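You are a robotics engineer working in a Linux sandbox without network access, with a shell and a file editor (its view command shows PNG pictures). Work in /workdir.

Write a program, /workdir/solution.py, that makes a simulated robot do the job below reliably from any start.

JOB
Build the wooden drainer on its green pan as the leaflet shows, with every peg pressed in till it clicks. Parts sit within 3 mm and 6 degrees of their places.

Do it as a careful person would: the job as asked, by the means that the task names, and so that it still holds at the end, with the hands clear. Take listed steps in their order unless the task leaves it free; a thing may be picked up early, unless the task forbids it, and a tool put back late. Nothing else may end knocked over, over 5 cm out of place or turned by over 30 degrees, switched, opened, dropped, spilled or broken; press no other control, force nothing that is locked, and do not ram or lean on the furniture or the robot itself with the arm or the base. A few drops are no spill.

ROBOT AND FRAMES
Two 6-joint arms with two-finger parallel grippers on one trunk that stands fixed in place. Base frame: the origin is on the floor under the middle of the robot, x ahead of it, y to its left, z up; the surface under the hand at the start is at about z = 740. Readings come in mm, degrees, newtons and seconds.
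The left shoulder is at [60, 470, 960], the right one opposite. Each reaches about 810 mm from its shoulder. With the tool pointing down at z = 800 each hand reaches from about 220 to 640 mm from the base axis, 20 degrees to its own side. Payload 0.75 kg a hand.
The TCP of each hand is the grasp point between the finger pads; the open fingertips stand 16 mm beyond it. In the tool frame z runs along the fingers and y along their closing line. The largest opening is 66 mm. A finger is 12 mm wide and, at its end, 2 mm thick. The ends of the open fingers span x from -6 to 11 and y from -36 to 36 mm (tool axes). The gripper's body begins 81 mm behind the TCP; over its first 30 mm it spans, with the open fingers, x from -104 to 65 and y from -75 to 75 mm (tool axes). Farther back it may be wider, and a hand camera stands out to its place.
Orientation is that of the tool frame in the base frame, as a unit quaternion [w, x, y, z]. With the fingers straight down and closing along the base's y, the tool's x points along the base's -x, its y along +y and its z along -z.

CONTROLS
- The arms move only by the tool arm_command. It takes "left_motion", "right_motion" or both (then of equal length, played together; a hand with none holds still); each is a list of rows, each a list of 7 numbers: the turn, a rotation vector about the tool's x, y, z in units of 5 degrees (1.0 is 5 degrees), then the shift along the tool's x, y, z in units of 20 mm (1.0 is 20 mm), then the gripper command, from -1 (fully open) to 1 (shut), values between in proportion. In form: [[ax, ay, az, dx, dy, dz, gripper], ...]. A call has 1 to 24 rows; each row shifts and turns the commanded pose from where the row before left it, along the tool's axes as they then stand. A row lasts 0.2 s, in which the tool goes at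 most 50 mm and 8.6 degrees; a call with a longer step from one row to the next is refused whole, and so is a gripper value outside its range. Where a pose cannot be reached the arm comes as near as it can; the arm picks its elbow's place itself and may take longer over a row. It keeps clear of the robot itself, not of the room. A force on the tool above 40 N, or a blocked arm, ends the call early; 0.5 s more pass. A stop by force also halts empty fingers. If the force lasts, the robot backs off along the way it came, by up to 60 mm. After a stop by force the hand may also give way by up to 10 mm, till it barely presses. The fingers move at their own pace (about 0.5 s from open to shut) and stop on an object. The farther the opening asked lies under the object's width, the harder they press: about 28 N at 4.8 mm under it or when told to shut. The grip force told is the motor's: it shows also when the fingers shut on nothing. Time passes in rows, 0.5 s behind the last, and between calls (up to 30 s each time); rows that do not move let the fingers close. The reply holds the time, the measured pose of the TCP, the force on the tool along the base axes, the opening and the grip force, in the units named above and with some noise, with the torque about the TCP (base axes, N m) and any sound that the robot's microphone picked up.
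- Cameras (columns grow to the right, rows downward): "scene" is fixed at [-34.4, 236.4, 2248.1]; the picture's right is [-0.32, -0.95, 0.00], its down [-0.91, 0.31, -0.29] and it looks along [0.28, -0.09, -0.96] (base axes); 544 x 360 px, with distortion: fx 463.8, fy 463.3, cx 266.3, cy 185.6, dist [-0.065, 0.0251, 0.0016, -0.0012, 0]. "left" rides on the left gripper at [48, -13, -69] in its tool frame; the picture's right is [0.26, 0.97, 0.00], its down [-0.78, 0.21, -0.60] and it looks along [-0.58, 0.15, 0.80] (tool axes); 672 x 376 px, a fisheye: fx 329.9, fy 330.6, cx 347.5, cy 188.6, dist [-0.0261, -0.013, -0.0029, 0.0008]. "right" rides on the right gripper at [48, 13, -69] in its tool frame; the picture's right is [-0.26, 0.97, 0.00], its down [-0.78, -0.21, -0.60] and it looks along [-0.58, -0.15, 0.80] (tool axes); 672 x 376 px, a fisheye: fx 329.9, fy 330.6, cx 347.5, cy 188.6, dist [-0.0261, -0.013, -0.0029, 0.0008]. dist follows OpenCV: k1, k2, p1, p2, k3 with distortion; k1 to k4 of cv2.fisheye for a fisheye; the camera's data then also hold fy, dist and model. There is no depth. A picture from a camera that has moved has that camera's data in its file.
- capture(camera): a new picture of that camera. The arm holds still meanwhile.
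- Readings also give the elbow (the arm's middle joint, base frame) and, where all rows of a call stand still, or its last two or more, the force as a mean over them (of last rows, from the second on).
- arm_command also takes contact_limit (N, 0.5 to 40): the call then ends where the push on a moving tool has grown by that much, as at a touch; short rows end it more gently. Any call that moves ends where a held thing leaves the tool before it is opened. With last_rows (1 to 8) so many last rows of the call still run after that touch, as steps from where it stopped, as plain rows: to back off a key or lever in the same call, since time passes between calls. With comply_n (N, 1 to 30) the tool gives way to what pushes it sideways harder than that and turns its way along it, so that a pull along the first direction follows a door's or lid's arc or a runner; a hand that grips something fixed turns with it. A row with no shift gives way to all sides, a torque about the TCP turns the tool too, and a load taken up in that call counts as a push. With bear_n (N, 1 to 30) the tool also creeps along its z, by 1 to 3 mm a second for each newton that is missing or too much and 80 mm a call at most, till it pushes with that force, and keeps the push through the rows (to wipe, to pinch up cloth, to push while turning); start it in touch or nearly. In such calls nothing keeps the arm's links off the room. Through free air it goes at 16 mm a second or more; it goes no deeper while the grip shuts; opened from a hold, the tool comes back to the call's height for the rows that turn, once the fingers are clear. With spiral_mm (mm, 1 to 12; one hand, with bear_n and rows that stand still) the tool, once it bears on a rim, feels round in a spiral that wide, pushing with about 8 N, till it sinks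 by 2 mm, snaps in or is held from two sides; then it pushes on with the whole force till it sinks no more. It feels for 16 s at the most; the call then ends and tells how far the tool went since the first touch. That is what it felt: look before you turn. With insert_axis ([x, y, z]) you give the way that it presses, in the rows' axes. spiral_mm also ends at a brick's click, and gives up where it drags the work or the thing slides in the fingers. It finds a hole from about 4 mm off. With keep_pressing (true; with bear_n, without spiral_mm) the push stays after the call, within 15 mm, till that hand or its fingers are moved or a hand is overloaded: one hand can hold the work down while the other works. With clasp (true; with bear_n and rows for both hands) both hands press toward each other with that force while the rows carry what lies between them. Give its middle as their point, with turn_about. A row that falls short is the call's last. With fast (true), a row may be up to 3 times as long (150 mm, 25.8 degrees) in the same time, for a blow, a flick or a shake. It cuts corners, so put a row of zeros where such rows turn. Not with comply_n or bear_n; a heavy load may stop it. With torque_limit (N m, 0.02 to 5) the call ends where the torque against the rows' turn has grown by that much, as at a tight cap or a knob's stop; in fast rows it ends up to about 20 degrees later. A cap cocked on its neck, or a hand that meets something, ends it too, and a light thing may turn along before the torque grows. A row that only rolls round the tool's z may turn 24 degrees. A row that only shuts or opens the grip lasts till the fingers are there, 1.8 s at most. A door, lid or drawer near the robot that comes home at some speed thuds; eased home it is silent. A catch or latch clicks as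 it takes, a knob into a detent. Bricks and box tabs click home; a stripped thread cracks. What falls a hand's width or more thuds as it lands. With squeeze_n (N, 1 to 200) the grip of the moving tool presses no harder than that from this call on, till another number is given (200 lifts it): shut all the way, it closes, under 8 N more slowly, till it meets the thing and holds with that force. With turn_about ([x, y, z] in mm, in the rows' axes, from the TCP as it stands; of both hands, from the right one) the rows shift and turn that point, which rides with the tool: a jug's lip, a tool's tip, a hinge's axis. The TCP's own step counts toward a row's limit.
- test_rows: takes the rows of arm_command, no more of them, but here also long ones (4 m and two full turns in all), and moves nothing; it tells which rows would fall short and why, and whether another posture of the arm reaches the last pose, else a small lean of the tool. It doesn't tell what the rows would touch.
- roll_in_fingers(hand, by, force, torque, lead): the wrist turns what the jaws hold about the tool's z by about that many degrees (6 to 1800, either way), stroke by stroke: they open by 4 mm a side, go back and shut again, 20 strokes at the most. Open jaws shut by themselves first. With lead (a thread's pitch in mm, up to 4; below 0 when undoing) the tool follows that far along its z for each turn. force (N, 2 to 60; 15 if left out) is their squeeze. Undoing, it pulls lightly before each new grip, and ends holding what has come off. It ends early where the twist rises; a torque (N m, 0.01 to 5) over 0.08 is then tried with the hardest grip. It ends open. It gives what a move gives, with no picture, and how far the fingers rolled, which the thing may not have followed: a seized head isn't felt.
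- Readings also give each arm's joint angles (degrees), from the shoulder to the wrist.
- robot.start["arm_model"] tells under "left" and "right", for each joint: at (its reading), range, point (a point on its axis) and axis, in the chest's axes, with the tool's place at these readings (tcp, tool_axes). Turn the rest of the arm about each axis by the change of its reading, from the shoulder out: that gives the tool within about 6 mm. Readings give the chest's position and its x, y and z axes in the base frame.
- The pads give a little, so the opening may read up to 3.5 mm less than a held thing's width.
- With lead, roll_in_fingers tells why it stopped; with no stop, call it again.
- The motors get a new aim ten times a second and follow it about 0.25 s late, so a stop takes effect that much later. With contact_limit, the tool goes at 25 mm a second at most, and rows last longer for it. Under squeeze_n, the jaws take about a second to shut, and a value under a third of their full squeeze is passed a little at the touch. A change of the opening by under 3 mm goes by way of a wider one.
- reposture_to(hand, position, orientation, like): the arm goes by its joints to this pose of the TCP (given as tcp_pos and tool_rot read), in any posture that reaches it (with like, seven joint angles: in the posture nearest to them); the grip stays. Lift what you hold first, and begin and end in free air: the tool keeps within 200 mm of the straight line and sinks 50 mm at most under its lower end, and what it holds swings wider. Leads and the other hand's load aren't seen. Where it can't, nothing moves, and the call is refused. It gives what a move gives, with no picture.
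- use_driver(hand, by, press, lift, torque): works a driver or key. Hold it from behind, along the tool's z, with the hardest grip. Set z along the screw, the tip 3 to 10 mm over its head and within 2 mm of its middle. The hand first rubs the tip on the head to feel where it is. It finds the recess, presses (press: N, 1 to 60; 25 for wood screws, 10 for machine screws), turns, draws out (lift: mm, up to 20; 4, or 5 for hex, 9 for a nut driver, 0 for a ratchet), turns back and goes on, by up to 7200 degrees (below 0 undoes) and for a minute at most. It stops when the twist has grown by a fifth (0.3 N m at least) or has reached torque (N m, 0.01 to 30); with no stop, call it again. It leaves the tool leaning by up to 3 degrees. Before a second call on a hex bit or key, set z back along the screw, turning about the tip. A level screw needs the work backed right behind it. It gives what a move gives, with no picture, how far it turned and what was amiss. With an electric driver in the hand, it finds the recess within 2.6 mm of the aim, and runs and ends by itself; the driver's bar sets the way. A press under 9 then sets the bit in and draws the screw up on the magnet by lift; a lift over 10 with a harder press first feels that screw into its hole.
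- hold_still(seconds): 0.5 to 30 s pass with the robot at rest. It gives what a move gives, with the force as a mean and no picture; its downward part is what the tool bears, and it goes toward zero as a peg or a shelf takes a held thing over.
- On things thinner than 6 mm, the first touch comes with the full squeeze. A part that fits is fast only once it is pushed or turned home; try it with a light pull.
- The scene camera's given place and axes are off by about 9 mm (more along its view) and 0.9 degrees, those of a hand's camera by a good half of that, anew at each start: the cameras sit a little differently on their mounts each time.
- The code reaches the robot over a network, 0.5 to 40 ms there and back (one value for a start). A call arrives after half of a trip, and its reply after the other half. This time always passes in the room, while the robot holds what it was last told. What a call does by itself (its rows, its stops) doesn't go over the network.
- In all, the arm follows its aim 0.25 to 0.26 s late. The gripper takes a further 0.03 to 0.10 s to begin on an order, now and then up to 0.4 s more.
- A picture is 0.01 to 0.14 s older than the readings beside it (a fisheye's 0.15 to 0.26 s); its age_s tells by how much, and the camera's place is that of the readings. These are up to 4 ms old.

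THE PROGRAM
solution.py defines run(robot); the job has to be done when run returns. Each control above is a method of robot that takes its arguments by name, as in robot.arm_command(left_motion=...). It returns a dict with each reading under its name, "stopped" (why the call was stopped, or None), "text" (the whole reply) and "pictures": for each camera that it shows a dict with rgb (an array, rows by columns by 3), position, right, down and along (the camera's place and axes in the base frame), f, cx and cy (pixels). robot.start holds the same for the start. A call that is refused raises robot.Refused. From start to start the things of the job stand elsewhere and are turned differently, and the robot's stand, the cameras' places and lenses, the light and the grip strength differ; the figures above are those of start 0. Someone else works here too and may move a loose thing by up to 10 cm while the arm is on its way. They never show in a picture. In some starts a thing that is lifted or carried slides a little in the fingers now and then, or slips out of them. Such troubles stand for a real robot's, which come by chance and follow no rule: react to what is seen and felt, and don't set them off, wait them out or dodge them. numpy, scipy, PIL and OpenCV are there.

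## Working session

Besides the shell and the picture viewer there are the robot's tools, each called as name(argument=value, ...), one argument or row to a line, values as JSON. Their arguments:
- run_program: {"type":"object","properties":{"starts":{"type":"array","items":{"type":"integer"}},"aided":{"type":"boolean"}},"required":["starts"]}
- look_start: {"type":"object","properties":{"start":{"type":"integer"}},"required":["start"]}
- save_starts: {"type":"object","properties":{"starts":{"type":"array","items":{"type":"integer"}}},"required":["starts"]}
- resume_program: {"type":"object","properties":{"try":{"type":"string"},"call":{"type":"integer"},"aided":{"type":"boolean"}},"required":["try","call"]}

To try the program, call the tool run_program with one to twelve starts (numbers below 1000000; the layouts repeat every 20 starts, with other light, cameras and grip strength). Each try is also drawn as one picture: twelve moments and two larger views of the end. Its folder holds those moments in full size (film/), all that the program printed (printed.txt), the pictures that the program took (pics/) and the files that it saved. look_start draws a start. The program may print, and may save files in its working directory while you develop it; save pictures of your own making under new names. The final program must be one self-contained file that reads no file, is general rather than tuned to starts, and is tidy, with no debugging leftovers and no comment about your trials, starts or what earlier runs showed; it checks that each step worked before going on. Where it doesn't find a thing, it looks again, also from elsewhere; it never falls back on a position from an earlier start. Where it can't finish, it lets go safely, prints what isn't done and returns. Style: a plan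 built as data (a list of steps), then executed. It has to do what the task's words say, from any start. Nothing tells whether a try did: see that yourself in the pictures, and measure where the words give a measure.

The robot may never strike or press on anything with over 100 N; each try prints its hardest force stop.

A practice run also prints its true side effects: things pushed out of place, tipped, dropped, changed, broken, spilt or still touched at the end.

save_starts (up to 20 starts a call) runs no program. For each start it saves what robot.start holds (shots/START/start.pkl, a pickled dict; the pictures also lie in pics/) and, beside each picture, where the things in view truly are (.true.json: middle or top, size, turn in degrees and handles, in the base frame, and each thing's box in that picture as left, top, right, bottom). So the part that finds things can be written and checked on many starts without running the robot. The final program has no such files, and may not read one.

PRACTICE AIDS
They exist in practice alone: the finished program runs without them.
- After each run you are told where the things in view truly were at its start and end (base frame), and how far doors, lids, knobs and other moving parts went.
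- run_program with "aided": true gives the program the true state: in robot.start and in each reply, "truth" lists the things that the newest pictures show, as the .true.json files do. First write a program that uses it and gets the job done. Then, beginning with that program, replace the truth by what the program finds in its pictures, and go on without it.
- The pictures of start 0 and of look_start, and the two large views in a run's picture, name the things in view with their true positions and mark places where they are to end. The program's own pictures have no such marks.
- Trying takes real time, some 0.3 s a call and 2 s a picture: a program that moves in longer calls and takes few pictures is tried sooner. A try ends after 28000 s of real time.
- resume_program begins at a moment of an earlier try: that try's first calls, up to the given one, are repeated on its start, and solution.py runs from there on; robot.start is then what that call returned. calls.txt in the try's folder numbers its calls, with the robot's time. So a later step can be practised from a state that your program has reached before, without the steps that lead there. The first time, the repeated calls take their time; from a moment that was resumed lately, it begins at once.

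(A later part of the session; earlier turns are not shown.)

```bash
cd /workdir; cat src/g_scene.py src/e_arm.py
```

```text
# ---------------------------------------------------------------- the scene

HAND_BOXES = [((-27, -76, -122), (27, 76, -78)), ((-27, -55, -78), (27, 55, -60)), ((27, -27, -98), (66, 27, -60)),
              ((-106, -24, -142), (-27, 24, -92)), ((-28, -32, -230), (28, 32, -122))]
FINGER_EDGE = [(-19.06, 4.95, -34), (-10, 2.42, -9), (-1.1, -0.12, 15), (8.9, 0.29, 16), (16.87, 20.54, -26.5)]
FLAT = np.array([0.05, 0.05, 8, 50, 50, 0.2])
ANYHOW = np.array([8.0, 8, 8, 50, 50, 8])
SNUG = np.array([0.5, 0.5, 0.5, 0.4, 0.4, 0.4])
SHOVED = np.array([2.0, 2.0, 3.0, 5.0, 5.0, 3.0])
TRUSTED, CERTAIN = 0.45, 0.6


def box(frame, low, high):
    return frame @ at(*np.add(low, high) / 2), abs(np.subtract(high, low)) / 2


def arm_boxes(links):
    upper, fore, _, tool = links
    return [box(upper, (-30, -35, 0), (70, 35, 330)), box(fore, (-30, -45, -30), (330, 45, 30))] + [
        box(tool, *corners) for corners in HAND_BOXES]


def hand_and_arm(arm, joints=None):
    links = arm.frames(arm.joints if joints is None else joints)
    return arm_boxes(links) + finger_boxes(links[-1], arm.width if joints is None else OPEN)


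def finger_shape(side):
    shape = Shape("finger", (0, 0, 0))
    shape.path(np.array(FINGER_EDGE) * (1, side, 1), 1, -side, spacing=1.0)
    return shape


TABLE_BOX = box(at(0, 0, TABLE), (0, -1000, -100), (1200, 1000, 0))
TRUNK_BOX = box(pose(), (-300, -300, 0), (60, 300, 1600))
FINGERS = {side: finger_shape(side) for side in (-1, 1)}


class Thing(Frame):
    """A part of the kit. Its haunts are pairs of parent and pose into which it may drop."""

    def __init__(self, belief, shape):
        super().__init__(belief, None, pose(), np.zeros(6))
        self.shape, self.name, self.found = shape, shape.name, False
        self.haunts, self.maybe_reversed = [], False


class Scene:
    """What the robot knows of its arms and of the things, kept up to date from pictures."""

    def __init__(self, robot):
        self.robot, self.belief, self.things = robot, Belief(), []
        readings = {}
        self.left, self.right = self.arms = [Arm(robot, readings, self.belief, side) for side in SHOULDERS]
        self.overhead = Frame(self.belief, None, camera_pose(robot.start["pictures"]["scene"]), (0.7, 0.7, 0.7, 7, 7, 14))
        self.room, self.table = [TABLE_BOX, TRUNK_BOX], np.array([(220, -600), (800, 400)])
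        self.pan, self.stand, self.pot = map(self.add, (PAN, STAND, POT))
        self.bars = [self.add(shape) for shape in (GLASS_RAIL, PLATE_RAIL, PLATE_RAIL, BEARER, BEARER)]
        for shape, local in ON_STAND:
            self.add(shape).put(self.stand, local, SNUG)
        for arm in self.arms:
            arm.sight = View(arm.eye, robot.start["pictures"][arm.side])
            self.calibrate(arm, arm.sight)
            self.cover_fingers(arm.sight, arm)

    def add(self, shape):
        self.things.append(Thing(self.belief, shape))
        return self.things[-1]

    def other(self, arm):
        return self.left if arm is self.right else self.right

    def holder(self, thing):
        return next((arm for arm in self.arms if arm.load is thing), None)

    def furnish(self):
        """From the stand and the pan follow the table's corners, the leaflet behind the pan and the wall on the left."""
        (x, y), middle = self.stand.local[:2, 3], self.pan.local[1, 3]
        self.table = np.array([(x - 135, y - 340), (x + 330, y + 1030)])
        self.room = [TABLE_BOX, TRUNK_BOX, box(pose(ry(30), (x + 230, middle, TABLE)), (0, -260, 0), (150, 260, 305)),
                     box(at(x, y + 1037, TABLE), (-800, 0, 0), (800, 300, 1000))]

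    def on_table(self, point):
        return clearance(np.array([(*point[:2], TABLE + 80)]), 0, self.room) > 15

    def lose(self, thing):
        for each in self.things:
            each.found &= not each.rides_on(thing)

    def capture(self, arm=None):
        name = arm.side if arm else "scene"
        return self.view_of(arm, self.robot.capture(camera=name)["pictures"][name])

    def view_of(self, arm, data):
        """The picture as a view that knows what the robot's own parts hide."""
        view = View(arm.eye if arm else self.overhead, data)
        if arm:
            arm.read_pose(camera_pose(data) @ inverse(arm.mount))
            if not arm.load and arm.calibrations < 6:
                self.calibrate(arm, view)
            self.cover_fingers(view, arm)
        for each in self.arms:
            for frame, half in hand_and_arm(each) if each is not arm else ():
                placed = inverse(view.eye.world()) @ frame
                if arm:
                    view.blockers.append((block(half), placed))
                else:
                    view.cover(apply(placed, lattice(-half, half, 1000)), 2)
        return view

    @staticmethod
    def cover_fingers(view, arm):
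        for side, hull in itertools.product((-1, 1), FINGER_HULLS):
            view.cover(apply(inverse(arm.eye.local), (hull + EY * arm.width / 2) * (1, side, 1)), 4)

    def calibrate(self, arm, view):
        """Places the hand's camera by the outline of the fingers."""
        fingers = [(shape, at(0, side * arm.width / 2, 0)) for side, shape in FINGERS.items()]
        placed, _, cov = self.belief.relative(view.eye, arm.tool)
        fit = Matcher(view, fingers).fit(placed, cov + np.diag(SNUG ** 2))
        if fit and fit.score > 0.5:
            self.fuse(view, arm.tool, fit)
            arm.calibrations += 1

    def fuse(self, view, frame, fit):
        self.belief.fuse(view.eye, frame, fit.placed, fit.info, fit.pull, fit.floor)

    def matcher(self, view, thing, alone=False):
        """Matches the thing, and unless alone all that rides on it; the other things may hide it."""
        group = [each for each in self.things if each is thing or (not alone and each.rides_on(thing))]
        to_thing, to_camera = inverse(thing.world()), inverse(view.eye.world())
        return Matcher(view, [(each.shape, to_thing @ each.world()) for each in group],
                       [(each.shape, to_camera @ each.world()) for each in self.things if each.found and each not in group]
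                       + view.blockers)

    def track(self, view, thing, alone=False, slack=None):
        """Follows the thing in the view. True if it is there, False if not, None if that cannot be seen.

        With slack, it may have moved by about that step.
        """
        placed, _, cov = self.belief.relative(view.eye, thing)
        matcher, cov = self.matcher(view, thing, alone), 1.5 * cov + np.diag((SNUG / 2) ** 2)
        fit = matcher.fit(placed, cov)
        if fit is None or fit.seen < 12:
            return None
        if slack is not None and fit.share > 0.2 and fit.score < (0.8 if self.holder(thing) else CERTAIN):
            moved = matcher.fit(placed, cov + 1.5 * spread(slack, thing.pivot))
            if moved and moved.seen > 0.7 * fit.seen and moved.score > max(TRUSTED, fit.score) + 0.1:
                thing.doubt(slack)
                fit = moved
        if fit.score < TRUSTED:
            return False if fit.share > 0.3 else None
        self.fuse(view, thing, fit)
        return True

    def sightings(self, view, things, low, high):
        """Pairs of thing and fit for what of their kinds lies between low and high, the clearest first."""
        camera, seen = view.eye.world(), []
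        taken = [(thing.shape, inverse(camera) @ thing.world()) for thing in self.things if thing.found]

        def vacant(shape, placed):
            return self.on_table(camera[:3] @ placed[:, 3]) and not any(overlap(shape, placed, *body) for body in taken)

        for thing in {thing.shape: thing for thing in things}.values():
            matcher, shape = self.matcher(view, thing), thing.shape
            for rest, yaws, odds in rests(shape):
                cov = spread((2.5, 2.5, 1.5, 3, 3, 6), pose(rest[:3, :3].T))
                guesses = inverse(camera) @ np.array(proposals(view, matcher.bodies, rest, yaws, low, high))
                for guess in itertools.islice((guess for guess in guesses if vacant(shape, guess)), 4 if view.fisheye else 10):
                    fit = matcher.fit(guess, cov)
                    if fit and fit.score > TRUSTED and fit.share > 0.3 and abs(camera[2] @ fit.placed[:, 3] - rest[2, 3]) < 22:
                        seen.append((thing, fit._replace(score=fit.score * odds * matcher.tint_match(fit.placed))))
        for thing, fit in sorted(seen, key=lambda pair: (TRUSTED - pair[1].score) * pair[1].seen):
            if fit.score > TRUSTED and vacant(thing.shape, fit.placed):
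                taken.append((thing.shape, fit.placed))
                yield thing, fit

    def in_haunt(self, view, thing):
        matcher = self.matcher(view, thing)
        for parent, local in thing.haunts:
            fit = matcher.fit(inverse(view.eye.world()) @ parent.world() @ local, np.diag(SHOVED ** 2))
            if fit and fit.score > CERTAIN + 0.1 and fit.share > 0.5:
                thing.put(parent, local, SHOVED)
                self.fuse(view, thing, fit)
                return True
        return False

    def detect(self, view, things, low, high):
        """Looks between low and high for those of the things that are not found."""
        for thing in things:
            thing.found = thing.found or self.in_haunt(view, thing)
        wanted = [thing for thing in things if not thing.found]
        for kind, fit in list(self.sightings(view, wanted, low, high)):
            thing = next((each for each in wanted if each.shape is kind.shape and not each.found), None)
            if thing and fit.score > CERTAIN and fit.share > (0.5 if thing is self.pan else 0.7):
                where = view.eye.world() @ fit.placed
                if thing.shape in (PAN, STAND):
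                    height = rests(thing.shape)[0][0][2, 3]
                    thing.put(None, pose(rz(heading(where[:3, 0])), (*where[:2, 3], height)), FLAT)
                else:
                    thing.put(None, where, ANYHOW)
                    thing.maybe_reversed = thing.shape.round
                for each in self.things:
                    each.found |= each.rides_on(thing)
                self.fuse(view, thing, fit)


def rests(shape):
    """The ways in which a thing may lie on the table, each with the turns to try and its odds."""
    if shape is PAN:
        return [(at(0, 0, TABLE + PAN.half[2]), np.arange(0, 360, 2), 1.0)]
    if shape is STAND:
        return [(at(0, 0, TABLE + MAT), np.arange(-14, 15, 2), 1.0)]
    if shape.round:
        ways = [(ry(90), 180, 1.0)]
    elif shape is DIVIDER:
        ways = [(rx(90), 360, 1.0)]
    elif shape is POT:
        ways = [(rx(0), 180, 1.0)]
    else:
        ways = [(rx(0), 180, 1.0), (rx(90), 360, 0.94), (rx(180), 180, 0.86)]
    return [(pose(way, (0, 0, TABLE + MAT / 2 + abs(way[2]) @ shape.half)), np.arange(0, period, 250 / shape.half.max()), odds)
            for way, period, odds in ways]


def box_distance(half, points):
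    outside = abs(points) - half
    return norm(np.maximum(outside, 0)) + np.minimum(outside.max(-1), 0)


def overlap(shape, where, other_shape, other_where):
    """Whether two bodies, given in a camera's frame, claim much the same room."""
    for (a, a_pose), (b, b_pose) in itertools.permutations([(shape, where), (other_shape, other_where)]):
        points = apply(a_pose, lattice(5 - np.maximum(a.half, 5), np.maximum(a.half, 5) - 5, 12))
        inside = [box_distance(b.half, apply(inverse(b_pose), points * scale)) < 1 for scale in (0.93, 0.965, 1, 1.035, 1.07)]
        if np.any(inside, 0).mean() > 0.2:
            return True
    return False
# ---------------------------------------------------------------- arms

OPEN, SHUT = 66.0, 0.0
PINCH, FINGERTIP = np.array([(4.0, 0.0, 10.0), (4.0, 0.0, 16.0)])
PLAY = np.array([0.15, 0.15, 0.15, 0.5, 0.5, 0.5])
FRICTION = np.array([0.14, 1.1, 0.42, 0.15, 0.2, 0.25])
JITTER = np.array([0.05, 0.1, 0.1, 0.15, 0.15, 0.1])
STIFFNESS = np.array([43.0, 265.0, 227.0, 78.0, 37.0, 10.4]) * 1000


class Lag:
    """Learns how far each joint rests from its command: an offset, and a band of friction around it."""

    def __init__(self, commanded):
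        self.offset, self.band = np.zeros(6), FRICTION.copy()
        self.cov = np.diag(np.r_[np.zeros(6), 0.1 + 0.3 * FRICTION, 0.3 * FRICTION] ** 2)
        self.lose_command(commanded, (0.8, 0.8, 0.3, 4, 4, 7))

    def lose_command(self, commanded, sigma):
        self.cov[:6] = self.cov[:, :6] = 0
        self.cov[:6, :6] = spread(sigma, commanded)

    @staticmethod
    def load(joints):
        return np.r_[1, 0.2 + norm(chain(joints)[2][:2, 3]) / 550, 1, 1, 1, 1]

    def lead(self, joints, sense):
        return (sense * self.band - self.offset) * self.load(joints)

    def learn(self, joints, aim, sense, run):
        """Takes in where a free move ended; returns the correction of the commanded pose."""
        moved, load = run > 0.1, np.diag(self.load(joints))
        drift = np.r_[np.zeros(6), 0.3 + FRICTION, 0.5 * FRICTION]
        self.cov += np.diag(drift ** 2) * (0.05 ** 2 + 0.04 ** 2 * min(norm(run), 50))
        by_command = np.linalg.pinv(joint_slopes(aim)) @ adjoint(inverse(chain(aim)[-1]))
        slope = np.c_[by_command, load, -sense * load][moved]
        gain = self.cov @ slope.T @ np.linalg.inv(slope @ self.cov @ slope.T + np.diag(JITTER[moved] ** 2))
        step = gain @ (joints - aim + self.lead(joints, sense))[moved]
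        self.cov -= gain @ slope @ self.cov
        self.offset += step[6:12]
        self.band = np.clip(self.band + step[12:], 0.3 * FRICTION, 2 * FRICTION)
        return stepped(step[:6])


class Arm:
    """One arm: turns joint paths into rows and leads each joint by what its friction holds back."""

    def __init__(self, robot, readings, belief, side):
        self.robot, self.readings, self.side = robot, readings, side
        self.base = Frame(belief, None, pose(position=SHOULDERS[side]), (0.5, 0.5, 0.5, 8, 8, 8))
        self.links = Linkage(belief, self.base, (0.8, 0.8, 1.0, 2.5, 3.0, 3.0))
        self.tool = Frame(belief, self.links, pose(), PLAY)
        self.read(robot.start)
        self.commanded, self.aim = chain(self.joints)[-1], self.joints
        self.mount = inverse(shifted(self.commanded, SHOULDERS[side])) @ camera_pose(robot.start["pictures"][side])
        self.eye = Frame(belief, self.tool, self.mount, (0.4, 0.4, 0.4, 4, 4, 8))
        self.lag = Lag(self.commanded)
        self.opening, self.load, self.grasp, self.gripped = OPEN, None, None, 0.0
        self.sight, self.calibrations, self.heard = None, 0, ""

    @property
    def joints(self):
        return self.links.joints

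    @property
    def width(self):
        return self.readings[self.side + "_gripper_width"]

    def slipped(self):
        return self.load is not None and self.width < min(0.6 * self.gripped, self.gripped - 0.8)

    def check_load(self):
        if self.slipped():
            raise Trouble(f"the {self.load.name} has slipped out of the {self.side} hand")

    def heard_click(self):
        return any(sound in self.heard for sound in ("snap", "click"))

    def read(self, reply):
        self.readings.update(reply)
        w, x, y, z = reply[self.side + "_tool_rot"]
        self.read_pose(pose(Rotation.from_quat([x, y, z, w]).as_matrix(), reply[self.side + "_tcp_pos"]))

    def read_pose(self, tool):
        joints = joints_for(shifted(tool, -np.array(SHOULDERS[self.side])))
        keep = np.exp(-0.02 - norm(joints - self.joints) / 30)
        self.links.joints = joints
        self.links.correct(0.0)
        self.links.doubt(np.full(6, 0.03 * np.sqrt(1 - keep)))
        self.tool.local = stepped(keep * step_of(self.tool.local))
        self.tool.doubt(PLAY * np.sqrt(1 - keep ** 2), keep)

    def solve(self, tool):
        """The joint readings at which the tool truly has this pose."""
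        return joints_for(inverse(self.base.local) @ tool @ inverse(self.tool.local)) - self.links.offsets

    def frames(self, joints):
        upper, fore, wrist, tool = (self.base.local @ link for link in chain(joints + self.links.offsets))
        return upper, fore, wrist, tool @ self.tool.local

    def line_to(self, target):
        start = self.tool.world()
        step = step_of(inverse(start) @ target)
        return self.solve(start @ stepped(np.linspace(0, 1, 2 + int(norm(step) / 8))[:, None] * step))

    def follow(self, path, pace=1.0, force=None):
        """Runs along a joint path. With a force (N, base axes) the tool is in touch and ends pushing so."""
        if joint_room(path[-1]) < -4:
            raise Trouble(f"the {self.side} arm does not reach that far")
        rows, expected, sense, run = [], self.joints, np.zeros(6), np.zeros(6)
        waypoints = paced(path, pace)
        for count, joints in enumerate(waypoints, 1):
            change = np.where(abs(joints - expected) > 0.03, joints - expected, 0.0)
            run = np.where(change * sense < 0, 0, run) + abs(change)
            sense = np.where(change, np.sign(change), sense)
            expected = expected + change
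            self.aim = np.where(sense, expected + self.lag.lead(expected, sense), self.aim)
            push = 0.0 if force is None else self.sag_under(joints, force) * count / len(waypoints)
            rows += self.rows_to(self.aim + push)
        reply = self.send(rows + self.rows_to(self.aim + push), force is not None)
        if force is None:
            self.commanded = self.lag.learn(self.joints, self.aim, sense, run) @ self.commanded
            self.aim = joints_for(self.commanded)
        return reply

    def shift(self, offset, pace=0.3):
        self.follow(self.line_to(shifted(self.tool.world(), offset)), pace)

    def sag_under(self, joints, force):
        torques = (force @ chain(joints)[-1][:3, :3]) @ joint_slopes(joints)[3:] / RAD
        return np.degrees(torques / STIFFNESS)

    def rest(self, opening=None):
        """Stops pushing on anything, and then sets the fingers."""
        self.aim = self.joints + self.lag.lead(self.joints, 0)
        rows = self.rows_to(self.aim) + self.rows_to(self.aim)
        if opening is not None:
            self.opening = opening
            rows += self.rows_to(self.aim)
        return self.send(rows)

    def grip(self, opening):
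        self.opening = opening
        return self.send(self.rows_to(self.aim) + self.rows_to(self.aim))

    def rows_to(self, joints):
        step = step_of(inverse(self.commanded) @ chain(joints)[-1])
        count = 1 + int(max(norm(step[:3]) / 8.4, norm(step[3:]) / 49))
        poses = self.commanded @ stepped(np.linspace(0, 1, count + 1)[:, None] * step)
        self.commanded = poses[-1]
        rows = step_of(inverse(poses[:-1]) @ poses[1:]) / (5, 5, 5, 20, 20, 20)
        return [row + [1 - 2 * self.opening / OPEN] for row in rows.round(7).tolist()]

    def send(self, rows, in_touch=False):
        for first in range(0, len(rows), 24):
            reply = self.robot.arm_command(**{self.side + "_motion": rows[first:first + 24]})
            self.read(reply)
            self.heard += reply["text"]
            if reply["stopped"]:
                self.commanded, self.aim = chain(self.joints)[-1], self.joints
                self.lag.lose_command(self.commanded, (0.5, 0.5, 0.5, 4, 4, 4))
                break
        self.check_load()
        if reply["stopped"] and not in_touch:
            raise Trouble(f"the {self.side} arm was {reply['stopped']}")
        return reply


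def paced(path, pace):
    """Waypoints along a joint path, one for each row; slower at its ends and where the arm is stretched."""
    path = np.asarray(path)
    tools = chain(path)[-1]
    steps = step_of(inverse(tools[:-1]) @ tools[1:])
    effort = np.max([norm(steps[:, :3]) / 7, norm(steps[:, 3:]) / 40, abs(np.diff(path, axis=0)).max(1) / 10], 0)
    slowness = np.maximum(1 / pace, np.interp(path[1:, 2], (35, 60), (3.5, 1)))
    along = np.r_[0, np.cumsum(effort * slowness + 1e-9)]
    count = int(along[-1] + min(4, 2 * np.sqrt(along[-1]))) + 1
    speed = np.minimum(np.minimum(np.arange(count), np.arange(count)[::-1]) + 1, 4)
    marks = np.cumsum(speed) / speed.sum() * along[-1]
    return np.array([np.interp(marks, along, column) for column in path.T]).T


def joint_line(*corners):
    legs = [np.linspace(a, b, 2 + int((abs(b - a) / (1.5, 1.5, 2, 4, 4, 6)).max())) for a, b in zip(corners, corners[1:])]
    return np.vstack(legs)
```

```bash
cd /workdir; cat src/l_plan.py src/j_looking.py src/h_grasps.py
```

```text
# ---------------------------------------------------------------- the job

Step = namedtuple("Step", "title action arguments", defaults=((),))
ATTEMPTS = 9
EASY_REACH = 610.0


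class Builder(Worker):
    """Carries out the steps of the plan, and takes each up again after a trouble."""

    def __init__(self, robot):
        scene = Scene(robot)
        super().__init__(scene, Planner(scene))
        self.drawn = 0.0

    def draw_pan(self):
        """Draws the pan nearer, as far as there is room, till its back rail's place is within easy reach."""
        pulls = np.arange(0, self.planner.room_to_draw() + 1, 5)
        back = max(apply(self.scene.pan.world(), [(RAILS_X, y, 0) for y in (-RAIL_PITCH, RAIL_PITCH)]), key=lambda point: point[0])
        places = back - np.outer(pulls, self.planner.near_wall()[:3, 0])
        reach = np.min([norm((places - shoulder)[:, :2]) for shoulder in SHOULDERS.values()], 0)
        pull = pulls[reach > EASY_REACH].max(initial=0)
        if pull > 25:
            self.drawn -= self.slide_pan(-pull)

    def restore_pan(self):
        if self.drawn > 25:
            self.drawn -= self.slide_pan(self.drawn)
        if self.drawn > 25:
            raise Trouble("the pan is not back in its place")

    def choose(self, seat, seats):
        """Of the loose parts that suit the seat, the one that is easiest to get there or lies in the pan's way."""
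        loose = [thing for thing in self.scene.things if thing.shape is seat.shape and all(other.thing is not thing for other in seats)]
        if seat.shape.round or len(loose) == 1:
            return loose[0]

        def cost(thing):
            way = self.planner.best_way(thing, seat.pose(), ENTRY[thing.shape] + HOVER)
            return way.cost + norm((thing.world() - self.planner.near_wall())[:3, 3]) / 50 if way else np.inf

        return min(loose, key=cost)

    def fit(self, seat, seats):
        seat.thing = seat.thing or self.choose(seat, seats)
        for _ in range(8):
            if not seat.filled:
                self.advance(seat)
        if not seat.filled:
            raise Trouble(f"the {seat.name} does not sit in its place")

    def advance(self, seat):
        """Takes the next action that brings the seat's thing into it."""
        thing, holder = seat.thing, self.scene.holder(seat.thing)
        for each in (self.scene.pan, self.scene.stand, thing):
            self.find([each])
        if not holder and (seat.clicked or (seat.holds() and not thing.shape.round)):
            self.check(seat, [])
        elif not holder and seat.holds(ENTRY[thing.shape] - 4) and thing.shape in PRESSED and not thing.maybe_reversed:
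            self.press(seat)
        else:
            self.carry(thing, holder, seat)

    def carry(self, thing, holder, seat):
        way = self.planner.best_way(thing, seat.pose(), ENTRY[thing.shape] + HOVER)
        if not way:
            raise Trouble(f"no way is found to take the {thing.name} to its place")
        if not holder:
            self.pick(thing, way.start)
        elif way.meetings:
            self.hand_over(holder, way.meetings[0])
        else:
            self.place(holder, seat, way.place)

    def review(self, seats):
        """Looks over the drainer from two sides, and fits again what is not in its seat."""
        tried, answers = [], {seat: set() for seat in seats}
        for seat in seats:
            seat.thing.doubt(SNUG)
        for arm in self.scene.arms:
            view = self.look_at(self.scene.pan.world()[:3, 3] + 50 * EZ, 280, [arm], tried)
            if view and self.scene.track(view, self.scene.pan, slack=6 * NUDGED):
                for seat, seen in answers.items():
                    seen.add(self.scene.track(view, seat.thing, True, SHOVED))
        for seat, seen in answers.items():
            if not seat.clicked and (seen - {None} == {False} or not seat.holds()):
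                self.check(seat, [])
                self.fit(seat, seats)

    def clear_hands(self):
        for arm in self.scene.arms:
            if arm.load:
                self.set_down(arm)
        for arm in self.scene.arms:
            self.park(arm)

    def recover(self):
        """Notes what has slipped out and draws the hands back; puts down a load that keeps giving trouble."""
        for arm in self.scene.arms:
            if arm.slipped():
                thing, arm.load = arm.load, None
                thing.put(None, thing.world(), ANYHOW)
                self.scene.lose(thing)
        for arm in sorted(self.scene.arms, key=lambda arm: arm.load is not None):
            arm.rest(None if arm.load else min(OPEN, max(arm.opening, arm.width + 10 * (arm.opening < arm.width + 1))))
            path = self.planner.way_out(arm)
            if path is not None:
                arm.follow(path, 0.25)
            if arm.load and self.planner.setbacks == ATTEMPTS - 3:
                self.set_down(arm)

    def carry_out(self, step):
        """Tells whether the step got done."""
        for self.planner.setbacks in range(ATTEMPTS):
            try:
                if self.planner.setbacks:
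                    self.recover()
                step.action(*step.arguments)
                return True
            except (Trouble, self.scene.robot.Refused, np.linalg.LinAlgError) as trouble:
                print(f"{step.title}: {trouble}")
        return False


def leaflet_seats(pan):
    """The seats of all parts, in the leaflet's order."""
    base = Seat("pan", PAN)
    base.thing = pan
    bearers = [Seat(f"bearer {k}", BEARER, base, pose(rz(90), (x, 0, PAN_FLOOR + BEARER.half[2]))) for k, x in enumerate(BEARERS_X, 1)]
    glass, middle, front = (Seat(name, shape, base, at(RAILS_X, y, RAILS_Z), bearers) for name, shape, y in (
        ("glass rail", GLASS_RAIL, RAIL_PITCH), ("middle rail", PLATE_RAIL, 0), ("front rail", PLATE_RAIL, -RAIL_PITCH)))
    pegs = [Seat(f"peg {k} of the {rail.name}", shape, rail, at(x, 0, rail.shape.half[2] - HOLE_DEPTH + shape.half[2]))
            for rail, shape in ((glass, TALL_PEG), (middle, SHORT_PEG), (front, SHORT_PEG)) for k, x in enumerate(rail.shape.holes, 1)]
    pot = Seat("pot", POT, base, pose(rz(90), (POT_X, 0, PAN_FLOOR + POT.half[2])))
    return bearers + [middle, glass, front] + pegs + [pot, Seat("divider", DIVIDER, pot, pose(rz(90), (0, 0, DIVIDER_Z)))]


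def make_plan(builder):
    scene = builder.scene
    seats = leaflet_seats(scene.pan)
    plan = [Step("find the peg stand", builder.locate, (scene.stand, [scene.right])),
            Step("find the pan", builder.find, ([scene.pan],)),
            Step("mark out the table", scene.furnish),
            Step("measure the pan", builder.locate, (scene.pan, scene.arms)),
            Step("find the pot", builder.find, ([scene.pot],)),
            Step("find the bearers and rails", builder.find, (scene.bars,))]
    for seat in seats:
        if seat.shape in (BEARER, PLATE_RAIL, GLASS_RAIL):
            plan.append(Step(f"have the pan within reach for the {seat.name}", builder.draw_pan))
        plan.append(Step(f"fit the {seat.name}", builder.fit, (seat, seats)))
    return plan + [Step("have the pan in its place", builder.restore_pan), Step("check the drainer", builder.review, (seats,))]


def run(robot):
    builder = Builder(robot)
    plan = make_plan(builder)
    while plan and builder.carry_out(plan[0]):
        plan.pop(0)
    closing = [Step("free the hands", builder.recover)] * bool(plan) + [Step("move the hands clear", builder.clear_hands)]
    plan += [step for step in closing if not builder.carry_out(step)]
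    print("Not done: " + "; ".join(step.title for step in plan) if plan else "The drainer is built.")
# ---------------------------------------------------------------- moving and looking

PARKED = pose(DOWN, (150, 0, 80))


class Scout:
    """Moves the arms through free air and finds the things with their cameras."""

    def __init__(self, scene, planner):
        self.scene, self.planner = scene, planner

    def travel(self, arm, joints):
        path = self.planner.route(arm, joints)
        if path is None:
            raise Trouble(f"the {arm.side} arm finds no free way")
        arm.follow(path)

    def park(self, arm):
        """Takes the arm out of the way, after the other one if that bars it."""
        joints = joints_for(PARKED)
        if abs(arm.joints - joints).max() > 5:
            if self.planner.route(arm, joints) is None:
                self.travel(self.scene.other(arm), joints)
            self.travel(arm, joints)

    def go(self, arm, joints, opening=None):
        """Moves the arm there, after the other one has made way unless it holds something."""
        if not self.scene.other(arm).load:
            self.park(self.scene.other(arm))
        if opening is not None:
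            arm.opening = opening
        self.travel(arm, joints.clip(JOINT_LOW, JOINT_HIGH))

    def face(self, point, distance, arms=None, tried=None, slant=0):
        """Turns the hand that has it easiest to the point, along another ray than the tried ones; gives its arm."""
        tried = [] if tried is None else tried
        points = point + np.vstack([rz(np.arange(0, 360, 30))[:, :, 0] * distance * share for share in (0.09, 0.24, 0.4)])
        offers = [(*self.planner.vantage(arm, points, distance, slant, tried), arm) for arm in arms or self.scene.arms]
        _, joints, ray, arm = min(offers, key=lambda offer: offer[0])
        if joints is None:
            return None
        tried.append(ray)
        self.go(arm, joints, None if arm.load else OPEN)
        return arm

    def look_at(self, point, distance=290, arms=None, tried=None):
        arm = self.face(point, distance, arms, tried)
        return arm and self.scene.capture(arm)

    def hints(self, things):
        """Places worth a look: where the things were, where the overhead camera has them, then all the table."""
        def known():
            return [thing.world()[:3, 3] for thing in things if thing.world()[:3, 3].any()]

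        yield from known()
        for arm in self.scene.arms:
            self.park(arm)
        view, (low, high) = self.scene.capture(), self.scene.table
        for _ in range(2):
            for kind, fit in list(self.scene.sightings(view, [thing for thing in things if not thing.found], low, high))[:len(things) + 1]:
                if any(thing.shape.half[0] == kind.shape.half[0] and not thing.found for thing in things):
                    yield (view.eye.world() @ fit.placed)[:3, 3]
        middle = np.mean(known() or [self.scene.stand.local[:3, 3]], 0)
        spots = itertools.product(np.arange(low[0] + 100, high[0], 200), np.arange(low[1] + 100, high[1], 200), [TABLE])
        yield from sorted(map(np.array, spots), key=lambda spot: norm(spot - middle))

    def find(self, things):
        things = [thing for thing in things if not thing.found]
        if not things:
            return
        for spot in self.hints(things):
            tried = []
            for _ in range(2):
                missing = [thing for thing in things if not thing.found]
                view = self.look_at(np.r_[spot[:2], TABLE + 30], tried=tried)
                if view:
                    self.scene.detect(view, missing, *np.clip([spot[:2] - 130, spot[:2] + 130], *self.scene.table))
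                if any(thing.found for thing in missing):
                    break
            if all(thing.found for thing in things):
                return
        raise Trouble("not found: " + ", ".join(thing.name for thing in things if not thing.found))

    def study(self, arm, thing, views):
        """Sees the thing from several sides, which also shows where the arm truly is."""
        tried = []
        for _ in range(views + 3):
            view = self.look_at(thing.world()[:3, 3] + 30 * EZ, 270, [arm], tried)
            views -= bool(view and self.scene.track(view, thing))
            if not views:
                return
        self.scene.lose(thing)
        raise Trouble(f"the {arm.side} hand does not see the {thing.name}")

    def locate(self, thing, arms):
        """Finds the stand or the pan, and has each of the hands take its bearings from it."""
        self.find([thing])
        for arm in arms:
            self.study(arm, thing, 2 + (arm is self.scene.left))
# ---------------------------------------------------------------- grasps
# A hold is the thing's pose in the tool's frame. With drop, the fingers cannot
# follow the thing all the way home and let it slide the last millimetres.

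Grasp = namedtuple("Grasp", "hold width cost drop")
PRESSED, PRESS_GAP = (SHORT_PEG, TALL_PEG, DIVIDER), 3.0


def symmetries(shape):
    return pose(rz(np.arange(0, 360, 15 if shape.round else 180)))


def pinches(point, inward, closing, width, tilts, cost=0.0, drop=0.0):
    """Grasps at a point of the thing, with the tool leaning about its closing line by each of the tilts."""
    upright = np.column_stack([np.cross(closing, inward), closing, inward])
    return [Grasp(inverse(pose(upright @ ry(tilt), point) @ at(*-PINCH)), width, cost, drop) for tilt in tilts]


def grasps(shape):
    """The ways to hold a thing, leaving out those that its symmetries give."""
    x, y, z = shape.half
    tilts, found = (0, -8, 8, -16, 16, -24, 24, -32, 32, -40, 40, -50, 50, -62, 62, -75, 75), []
    if shape.round:
        found += pinches((0, 0, z - 14), -EZ, EY, 2 * y, range(-45, 46, 5))
        for height in (z - 14, 0, 14 - z):
            found += pinches((0, 0, height), -EZ, EY, 2 * y, (-115, -90, -65, 65, 90, 115), 1.0)
    elif shape is POT:
        for offset in (0, -25, 25, -42, 42):
            found += pinches((offset, 0, z - 14), -EZ, EY, 2 * y, tilts, abs(offset) / 30)
        for side in (-1, 1):
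            found += pinches((side * (x - POT_WALL / 2), 0, z - 14), -EZ, EX, POT_WALL, tilts[:9], 2.5)
    elif shape is DIVIDER:
        for offset in (0, -12, 12):
            found += pinches((offset, 0, z - 12), -EZ, EY, 2 * y, tilts, abs(offset) / 20, 5.0)
            found += pinches((1.3 * offset, 0, z - 26), -EZ, EY, 2 * y, tilts, 1.5, 19.0)
        found += pinches((0, 0, z - 19), -EZ, EX, 2 * x, tilts, 2.0, 12.0)
    else:
        offsets = (-31, 31, -80, 80) if shape is BEARER else (-18, 18, -50, 50, -72, 72)
        for offset, side in itertools.product(offsets, (-1, 1)):
            cost = (offset / 45) ** 2
            found += pinches((offset, 0, side * (16 - z)), -side * EZ, EY, 2 * y, tilts, cost)
            found += pinches((offset, 15.5 - y, 0), -EY, side * EZ, 2 * z, tilts, cost)
    return found


def relay_grasps(shape):
    """Grasps from below and from the side, which leave the top free for the other hand."""
    x, y, z = shape.half
    found = []
    for closing in (EY, -EY):
        found += pinches((x / 2 if x > 40 else 0, 0, 12 - z), EZ, closing, 2 * y, (0,))
        found += pinches((max(0, x - 14), 0, -2), -EX, closing, 2 * y, (0,))
    return found


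def presses(shape):
    """The ways to hold the nearly shut fingertips just over the top of a thing."""
    return pinches((0, 0, shape.half[2] + PRESS_GAP + (FINGERTIP - PINCH)[2]), -EZ, EX, 4.0, range(-35, 36, 5))


# ---------------------------------------------------------------- clearance

def finger_points():
    points = []
    for z in np.r_[16, 12, np.arange(6, -61, -8)]:
        far, near, outer = -2 - 0.37 * (16 - z), 9 + 0.22 * (16 - z), 2 + 0.44 * (16 - z)
        points.append(lattice((far, 0, z), (near, outer, z), 10))
    return np.vstack(points)


FINGER_POINTS = finger_points()
BODY_POINTS = np.vstack([lattice(low, high, 22) for low, high in HAND_BOXES])
FOREARM_POINTS = np.outer(np.linspace(0, FOREARM, 9), EX)


def hand_points(opening):
    """Points of the hand in the tool's frame, and the room that each needs."""
    finger = FINGER_POINTS + EY * opening / 2
    points = np.vstack([finger, finger * (1, -1, 1), BODY_POINTS])
    return points, np.r_[np.ones(2 * len(finger)), np.full(len(BODY_POINTS), 8.0)]


def finger_boxes(tool, opening):
    return [box(tool, (-2 - 0.37 * back, side * opening / 2, 16 - back), (9 + 0.22 * back, side * (opening / 2 + 2 + 0.44 * back), front))
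            for back, front in ((12, 16), (30, 4), (52, -14), (76, -36)) for side in (-1, 1)]


def clearance(points, radii, boxes, enough=30.0):
    """For each set of points, the least room to spare from the boxes."""
    least = np.full(points.shape[:-1], enough)
    lowest = points[..., 2] - radii - enough
    for frame, half in boxes:
        near = lowest < frame[2, 3] + abs(frame[2, :3]) @ half
        if near.any():
            room = box_distance(half, apply(inverse(frame), points[near])) - np.broadcast_to(radii, near.shape)[near]
            least[near] = np.minimum(least[near], room)
    return least.min(-1)
```

```bash
cd /workdir; cat src/i_planner.py src/d_belief.py
```

```text
# ---------------------------------------------------------------- planning

Option = namedtuple("Option", "cost arm grasp turned joints", defaults=(None, None))
Meeting = namedtuple("Meeting", "giver_joints grasp turned")
Way = namedtuple("Way", "cost start meetings place")
HANDOVER_COST = 1.5
BLIND_COST = 7.0
STAND_OFF, WALL_GAP = 60.0, 14.0


def strain(joints):
    """How awkward a posture is; infinite beyond the joints' limits."""
    room = joint_room(joints)
    twist = (joints[..., 3] / 120) ** 2 + (joints[..., 5] / 220) ** 2
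    return np.where(room < 0, np.inf, twist + np.maximum(0, 1 - room / 8) ** 2)


class Planner:
    """Chooses grasps, meeting places and routes that keep clear of everything known."""

    def __init__(self, scene):
        self.scene, self.setbacks = scene, 0

    def dice(self):
        """Chance that falls the same way each time, and another way after each setback."""
        return np.random.default_rng(self.setbacks)

    def obstacles(self, ignore=(), arm=None):
        """Boxes of the room and the things, and of that arm if one is given."""
        boxes = self.scene.room + [box(thing.world(), *corners) for thing in self.scene.things
                                   if thing.found and thing not in ignore for corners in thing.shape.bulk]
        if arm:
            boxes += hand_and_arm(arm)
        return boxes

    @staticmethod
    def room_at(arm, joints, opening, boxes, load=None):
        _, fore, _, tool = arm.frames(joints)
        points, radii = hand_points(opening)
        if load:
            points = np.vstack([points, apply(load.local, lattice(-load.shape.half, load.shape.half, 12))])
            radii = np.pad(radii, (0, len(points) - len(radii)))
        points = np.concatenate([apply(tool, points), apply(fore, FOREARM_POINTS)], -2)
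        return clearance(points, np.r_[radii, np.full(len(FOREARM_POINTS), 48.0)], boxes)

    def detours(self, arm, ends):
        """Waypoints between two postures: first ever farther above and behind the ends, then aside as well."""
        tools = arm.frames(ends)[-1]
        ways = np.stack([(EZ, EZ), unit((arm.base.local[:3, 3] - tools[:, :3, 3]) * (1, 1, 0)), -tools[:, :3, 2]], 1)
        retreats = [(0, 0, 0), (30, 0, 0), (0, 0, 70), (70, 10, 0), (10, 110, 20), (120, 40, 0), (110, 130, 0), (190, 70, 0)]
        backed = []
        for pair in np.array(sorted(itertools.product(retreats, retreats), key=np.sum)):
            backed.append(np.where(pair.any(1)[:, None], arm.solve(shifted(tools, (pair[:, None] @ ways)[:, 0])), ends))
        yield from backed
        dice = self.dice()
        for reach in np.linspace(10, 40, 300):
            first, last = via = backed[dice.integers(40)].copy()
            yield np.array([first, (first + last) / 2 + reach * dice.normal(size=6), last])
            end = dice.integers(2)
            via[end] = arm.solve(shifted(tools[end], dice.normal((0, 0, 40), 3 * reach)))
            yield via

    def route(self, arm, goal):
        """A free joint path to the goal, or None; close by its ends it may be as tight as they are."""
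        boxes, opening = self.obstacles([arm.load], self.scene.other(arm)), max(arm.opening, arm.width)
        ends = np.array([arm.joints, goal])
        end_room = self.room_at(arm, ends, opening, boxes, arm.load)
        for via in self.detours(arm, ends):
            path = joint_line(ends[0], *via.clip(JOINT_LOW, JOINT_HIGH), ends[1])
            travelled = norm((path[:, None] - ends) * (8, 8, 6, 2, 3, 1))
            needed = np.minimum(18, (end_room - 1.5 + 0.15 * travelled).min(1))
            if all((self.room_at(arm, path[k::4], opening, boxes, arm.load) > needed[k::4]).all() for k in (0, 2, 1, 3)):
                return path
        return None

    def way_out(self, arm):
        """The straight move, up or back along the fingers, that frees a hand; None if it is free."""
        boxes, tool = self.obstacles([arm.load], self.scene.other(arm)), arm.tool.world()
        if self.room_at(arm, arm.joints, arm.width, boxes, arm.load) > 20:
            return None
        lengths = (40, 20) if not arm.load else (30 + ENTRY[arm.load.shape], 40, 20)
        offers = []
        for length, way in itertools.product(lengths, (EZ, -tool[:3, 2])):
            path = arm.line_to(shifted(tool, length * way))
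            room = self.room_at(arm, path, arm.width, boxes, arm.load)
            if joint_room(path[-1]) > -2:
                offers.append((3 * room.min() + room[-1] + (way is EZ), path))
        return max(offers, key=lambda offer: offer[0], default=(0, None))[1]

    def vantage(self, arm, points, distance, slant, unlike=(), busy=()):
        """Joints from which the hand's camera sees the points, from about that far and that much aslant.

        It avoids the rays tried before, and the busy boxes. The answer is its cost, the joints and the ray.
        """
        other, middle = self.scene.other(arm), points.mean(0)
        bearings, slants, rolls, distances = self.dice().uniform(
            (-130, -10, -180, 0.85 * distance), (130, 75, 180, distance + 220), (8000, 4)).T
        sights = rz(heading(middle - arm.base.local[:3, 3]) + bearings) @ ry(180 - slants) @ rz(rolls)
        rays = sights[:, :, 2]
        cameras = pose(sights @ rx(-11), middle - distances[:, None] * rays)
        joints = arm.solve(cameras @ inverse(arm.eye.local))
        costs = strain(joints) / 2 + ((slants - slant) / 30) ** 2 + ((distances - distance) / 90) ** 2 + (bearings * slants / 7000) ** 2
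        for ray in unlike:
            costs += 3 * np.exp(-(angle_between(rays, ray) / 20) ** 2)
        boxes, best = self.obstacles([arm.load], other) + list(busy), (np.inf, None, None)
        order = np.flatnonzero(np.isfinite(costs))
        order = order[clearance(apply(arm.frames(joints[order])[-1], np.outer((-10, -100, -190), EZ)), 45, boxes) > 20]
        shown = arm.sight.shows(arm.sight.project(apply(inverse(cameras[order]), points)))
        screens = [(block(half), inverse(frame)) for frame, half in self.obstacles([other.load], other) if frame[2, 3] > TABLE + 35]
        for cost, k, seen in sorted(zip(costs[order] + BLIND_COST * (1 - shown.mean(1)), order, shown)):
            if cost > best[0]:
                break
            if self.room_at(arm, joints[k], OPEN, boxes, arm.load) > 25:
                for screen, back in screens if busy else ():
                    seen = seen & ~screen.hides(apply(back, cameras[k, :3, 3]), apply(back, points))
                cost = costs[k] + BLIND_COST * (1 - seen.mean())
                best = min(best, (cost, joints[k], rays[k]), key=lambda offer: offer[0])
        return best

    def options(self, thing, where, arm, ways, lift, placing=False):
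        """For each grasp, the easiest free posture that has the thing at this pose or a like one; best first."""
        turned = symmetries(thing.shape)
        boxes = self.obstacles([thing])
        tools = (where @ turned)[None] @ inverse(np.array([grasp.hold for grasp in ways]))[:, None]
        if placing:
            tools = shifted(tools, np.array([grasp.drop for grasp in ways])[:, None, None] * EZ)
        joints = arm.solve(shifted(tools[:, :, None], np.outer((0, lift / 2, lift), EZ)))
        lean = angle_between(tools[..., :3, 2], -EZ)
        costs = strain(joints).max(-1) + np.where(lean < 65, (lean / (22 if placing else 35)) ** 2, np.inf)
        costs += self.dice().uniform(0, min(self.setbacks, 3), costs.shape)
        found = []
        for grasp, grasp_costs, postures in zip(ways, costs, joints):
            for k in np.argsort(grasp_costs)[:min(8, np.isfinite(grasp_costs).sum())]:
                room = self.room_at(arm, postures[k], min(OPEN, grasp.width + 6), boxes).min()
                if room > (-3 if arm.load else -1):
                    found.append(Option(grasp_costs[k] + grasp.cost / 2 + max(0, 2 - room) / 2, arm, grasp, turned[k], postures[k, 0]))
                    break
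        return sorted(found, key=lambda option: option.cost)

    def best_way(self, thing, seat, lift):
        """The holds by which the thing gets to its seat most easily: their cost, the holds and the meetings between."""
        ways, arms, holder = grasps(thing.shape), self.scene.arms, self.scene.holder(thing)
        places = [option for arm in arms for option in self.options(thing, seat, arm, ways, lift, True)]
        if holder:
            starts = [Option(0.0, holder, holder.grasp._replace(hold=thing.local))]
            places += [option._replace(cost=option.cost / 2 - 1)
                       for option in self.options(thing, seat, holder, [starts[0].grasp], lift, True)]
        else:
            starts = [option for arm in arms for option in self.options(thing, thing.world(), arm, ways, 35)]
        relays = {arm: [Option(0.0, arm, grasp) for grasp in relay_grasps(thing.shape)] for arm in arms}
        meetings, offers = {}, []
        for start, place in itertools.product(starts, places):
            counts = (1, 3) if start.arm is not place.arm else (0,) if start.grasp is place.grasp else (2, 4)
            offers += [(start.cost + place.cost + HANDOVER_COST * count, count, start, place) for count in counts]

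        def meet(giver, taker):
            if (id(giver), id(taker)) not in meetings:
                meetings[id(giver), id(taker)] = self.meeting(thing, giver, taker)
            return meetings[id(giver), id(taker)]

        def link(giver, count, place):
            """The meetings of so many handovers that end with the placing hold."""
            for taker in [place] if count == 1 else relays[self.scene.other(giver.arm)]:
                rest = meet(giver, taker) and ([] if count == 1 else link(taker, count - 1, place))
                if rest is not None:
                    return [meet(giver, taker)] + rest
            return None

        for cost, count, start, place in sorted(offers, key=lambda offer: offer[0]):
            found = link(start, count, place) if count else []
            if found is not None:
                return Way(cost, start, found, place)
        return None

    def meeting(self, thing, giver, taker):
        """Where the giver can hold the thing out, so that the taker gets its grasp."""
        turned, opening = symmetries(thing.shape), min(OPEN, taker.grasp.width + 14)
        takes = giver.grasp.hold @ turned @ inverse(taker.grasp.hold)
        apart = (norm(apply(takes, -90 * EZ) + 90 * EZ) > 100) & (norm(apply(takes, PINCH) - PINCH) > 17)
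        turned, takes = turned[apart], takes[apart]
        if not len(takes):
            return None
        hand = [box(pose(), *corners) for corners in HAND_BOXES] + finger_boxes(pose(), giver.grasp.width + 6)
        points, radii = hand_points(opening)
        room = clearance(apply(takes, points), radii, hand)
        free = room > max(5, min(room.max(), 15) - 2)
        turned, takes = turned[free], takes[free]
        if not len(takes):
            return None
        dice = self.dice()
        spots = dice.uniform((-40, -120, TABLE + 130), (70, 120, TABLE + 290), (1500, 3)) + self.scene.stand.local[0, 3] * EX
        tools = pose(Rotation.random(len(spots), dice).as_matrix(), spots) @ inverse(giver.grasp.hold)
        approach = pose(position=np.outer((0, -STAND_OFF), EZ))
        giving = giver.arm.solve(tools[:, None] @ approach)
        costs = strain(giving).sum(-1) + (norm(giving[:, 0] - giver.arm.joints) / 200) ** 2 + (spots[:, 2] - TABLE) / 300
        best = np.argsort(costs)[:200]
        tools, giving = tools[best], giving[best]
        taking = taker.arm.solve(tools[:, None, None] @ takes[None, :, None] @ approach)
        costs = costs[best, None] + strain(taking).sum(-1)
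        boxes = self.obstacles([thing])
        for i, k in zip(*np.unravel_index(np.argsort(costs, None)[:min(60, np.isfinite(costs).sum())], costs.shape)):
            limbs = arm_boxes(giver.arm.frames(giving[i, 0]))[:2]
            if (self.room_at(giver.arm, giving[i], OPEN, boxes).min() > 20
                    and self.room_at(taker.arm, taking[i, k], OPEN, boxes + limbs).min() > 20
                    and clearance(apply(tools[i] @ giver.grasp.hold, thing.shape.core()), 6, boxes) > 20):
                return Meeting(giving[i, 0], taker.grasp, turned[k])
        return None

    def room_to_draw(self):
        """How far the pan can be drawn toward the robot before it meets a thing or the table's edge."""
        pan, stand = self.scene.pan, self.scene.stand
        boxes = [box(thing.world(), -thing.shape.half, thing.shape.half) for thing in self.scene.things if not thing.rides_on(pan)]
        pulls = np.arange(0, 130, 5)
        points = apply(shifted(pan.world(), -np.outer(pulls, self.near_wall()[:3, 0])), lattice(-PAN.half, PAN.half, 15))
        room = clearance(points, 0, boxes)
        free = (room > min(10, room[0] - 1)) & (points[..., 0].min(1) > self.scene.table[0, 0] + 5)
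        return pulls[np.logical_and.accumulate(free)].max(initial=0)

    def near_wall(self):
        """A frame in the pan's wall toward the robot, with x pointing into the pan."""
        pan = self.scene.pan.world()
        side = np.sign(pan[0, 1])
        return pan @ pose(rz(90 * side), (-10, -99.5 * side, PAN_FLOOR + 1.5))

    def shove(self, distance):
        """The arm, and its tool's pose at the near wall, for sliding the pan that far away with both fingertips."""
        pan, wall, offers = self.scene.pan, self.near_wall(), []
        moved = [thing for thing in self.scene.things if thing.rides_on(pan)]
        for arm, lean, roll in itertools.product(self.scene.arms, (20, 30, 40, 50) if distance > 0 else (0, 10, 20, 30), (0, 180)):
            touch = pose(ry(-lean) @ DOWN @ rz(roll), -WALL_GAP * np.sign(distance) * EX) @ at(*-FINGERTIP)
            joints = arm.solve(wall @ pose(position=[(0, 0, 40), (0, 0, 0), (distance, 0, 0), (distance, 0, 40)]) @ touch)
            room = min(self.room_at(arm, joints[:2], OPEN, self.obstacles([pan])).min(),
                       self.room_at(arm, joints[2:], OPEN, self.obstacles(moved)).min())
            if room > 0 and np.isfinite(strain(joints).max()):
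                offers.append((strain(joints).max() + lean / 25, arm, touch))
        if not offers:
            raise Trouble("no hand gets at the pan's wall")
        return min(offers, key=lambda offer: offer[0])[1:]

    def free_spot(self, arm):
        """A pose of the tool at which its load just touches the table, clear of the other things."""
        load, dice = arm.load, self.dice()
        spots = np.c_[dice.uniform(*self.scene.table + [(90, 100), (-90, -100)], (400, 2)), np.zeros(400)]
        upright = rz(dice.uniform(0, 360, 400)) @ swing(load.world()[:3, 2], EZ) @ load.world()[:3, :3]
        tools = np.vstack([pose(upright, spots) @ inverse(load.local), pose(rz(dice.uniform(0, 360, 400)) @ DOWN, spots)])
        points = np.vstack([apply(load.local, lattice(-load.shape.half, load.shape.half, 1000)), hand_points(arm.width)[0]])
        tools = shifted(tools, np.outer(TABLE + 2 - apply(tools, points)[..., 2].min(1), EZ))
        boxes = self.obstacles([load])[1:]
        for tool in tools[joint_room(arm.solve(shifted(tools, STAND_OFF * EZ))) > 10]:
            if self.room_at(arm, arm.solve(tool), OPEN, boxes, load) > 12:
                return tool
        raise Trouble(f"no place is free for the {load.name}")
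# ---------------------------------------------------------------- kinematics
# Poses here are measured from the arm's shoulder.

SHOULDERS = {"left": (60.0, 470.0, 960.0), "right": (60.0, -470.0, 960.0)}
UPPER_ARM, FOREARM, HAND = np.array([59.6, 0.0, 300.0]), 300.0, 199.8
JOINT_LOW = np.array([-100.0, -60.0, 34.0, -168.0, 14.0, -168.0])
JOINT_HIGH = np.array([100.0, 64.0, 165.0, 168.0, 120.0, 168.0])


def chain(joints):
    """The frames of upper arm, forearm, wrist and tool."""
    waist, shoulder, elbow, roll, bend, spin = np.moveaxis(np.asarray(joints, float), -1, 0)
    upper = pose(rz(waist) @ ry(shoulder))
    fore = upper @ pose(ry(elbow - 90) @ rx(roll), UPPER_ARM)
    wrist = fore @ pose(ry(bend) @ rx(spin), FOREARM * EX)
    return upper, fore, wrist, wrist @ pose(ry(90), HAND * EX)


def joints_for(tool):
    """The joint angles that reach a tool pose, or a stretched arm that points there."""
    wrist = tool[..., :3, 3] - HAND * tool[..., :3, 2]
    upper, span = norm(UPPER_ARM), norm(wrist)

    def corner(near, far):
        return np.degrees(np.arccos(np.clip((near ** 2 + span ** 2 - far ** 2) / (2 * near * span), -1, 1)))

    waist, lean = heading(wrist), angle_between(wrist, EZ)
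    shoulder = lean - corner(upper, FOREARM) - angle_between(UPPER_ARM, EZ)
    pitch = lean + corner(FOREARM, upper)
    hand = ry(90 - pitch) @ rz(-waist) @ tool[..., :3, :3] @ ry(-90)
    wrist_angles = np.degrees([np.arctan2(hand[..., 1, 0], -hand[..., 2, 0]), np.arccos(np.clip(hand[..., 0, 0], -1, 1)),
                               np.arctan2(hand[..., 0, 1], hand[..., 0, 2])])
    return np.stack([waist, shoulder, pitch - shoulder, *wrist_angles], -1)


def joint_slopes(joints):
    """The tool's step, in its own axes, for one degree of each joint."""
    upper, fore, wrist, tool = chain(joints)
    axes = np.array([EZ, upper[:3, 1], upper[:3, 1], fore[:3, 0], fore[:3, 1], wrist[:3, 0]])
    levers = tool[:3, 3] - np.array([link[:3, 3] for link in (upper, upper, fore, fore, wrist, wrist)])
    return np.c_[axes @ tool[:3, :3], np.cross(axes, levers) @ tool[:3, :3] * RAD].T


def joint_room(joints):
    return np.minimum(joints - JOINT_LOW, JOINT_HIGH - joints).min(-1)


# ---------------------------------------------------------------- belief

class Belief:
    """One Kalman filter over the errors of all frames: arms, cameras and things."""

    def __init__(self):
        self.frames, self.cov = [], np.zeros((0, 0))

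    def add(self, frame):
        self.frames.append(frame)
        self.cov = np.pad(self.cov, (0, 6))
        return slice(len(self.cov) - 6, len(self.cov))

    def relative(self, viewer, frame):
        """The frame as seen from the viewer: its pose, its slope over all errors and its covariance."""
        world = frame.world()
        slope = adjoint(inverse(world)) @ (frame.slope() - viewer.slope())
        return inverse(viewer.world()) @ world, slope, slope @ self.cov @ slope.T

    def fuse(self, viewer, frame, measured, info, pull, floor):
        """Takes in a measured relative pose, with its information, the pull left at it and its least error."""
        total = np.zeros(len(self.cov))
        for _ in range(4):
            expected, slope, cov = self.relative(viewer, frame)
            gain = self.cov @ slope.T @ np.linalg.inv(np.eye(6) + info @ (cov + floor))
            steps = gain @ (pull + info @ (step_of(inverse(expected) @ measured) + slope @ total)) - total
            total += steps
            for each in self.frames:
                each.correct(steps[each.index])
            if abs(steps).max() < 0.5:
                break
        self.cov -= gain @ info @ (slope @ self.cov)
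        self.cov = (self.cov + self.cov.T) / 2


class Frame:
    """An uncertain pose that rides on its parent."""

    def __init__(self, belief, parent, local, sigma):
        self.belief, self.index = belief, belief.add(self)
        self.put(parent, local, sigma)

    def put(self, parent, local, sigma, pivot=np.eye(4)):
        """Sets the frame anew; from now on its doubts are steps of the pivot, given in its own axes."""
        self.parent, self.local, self.pivot = parent, local, pivot
        self.doubt(sigma, keep=0.0)

    def doubt(self, sigma, keep=1.0):
        cov = self.belief.cov
        cov[self.index] *= keep
        cov[:, self.index] *= keep
        cov[self.index, self.index] += spread(sigma, self.pivot)

    def world(self):
        return self.parent.world() @ self.local if self.parent else self.local

    def slope(self):
        slope = self.parent.slope() if self.parent else np.zeros((6, len(self.belief.cov)))
        slope[:, self.index] = adjoint(self.world()) @ self.own_slope()
        return slope

    def own_slope(self):
        return np.eye(6)

    def correct(self, step):
        self.local = self.local @ stepped(step)

    def relabel(self, turned):
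        """Names the axes of a symmetric thing another way."""
        self.local, self.pivot = self.local @ turned, inverse(turned) @ self.pivot
        cov, change = self.belief.cov, adjoint(inverse(turned))
        cov[self.index] = change @ cov[self.index]
        cov[:, self.index] = cov[:, self.index] @ change.T

    def rides_on(self, frame):
        return self is frame or (self.parent is not None and self.parent.rides_on(frame))


class Linkage(Frame):
    """The tool as the joints place it; its errors are the offsets of their readings."""

    def __init__(self, belief, parent, sigma):
        super().__init__(belief, parent, pose(), sigma)
        self.joints, self.offsets = np.zeros(6), np.zeros(6)

    def own_slope(self):
        return joint_slopes(self.joints + self.offsets)

    def correct(self, step):
        self.offsets = self.offsets + step
        self.local = chain(self.joints + self.offsets)[-1]
```

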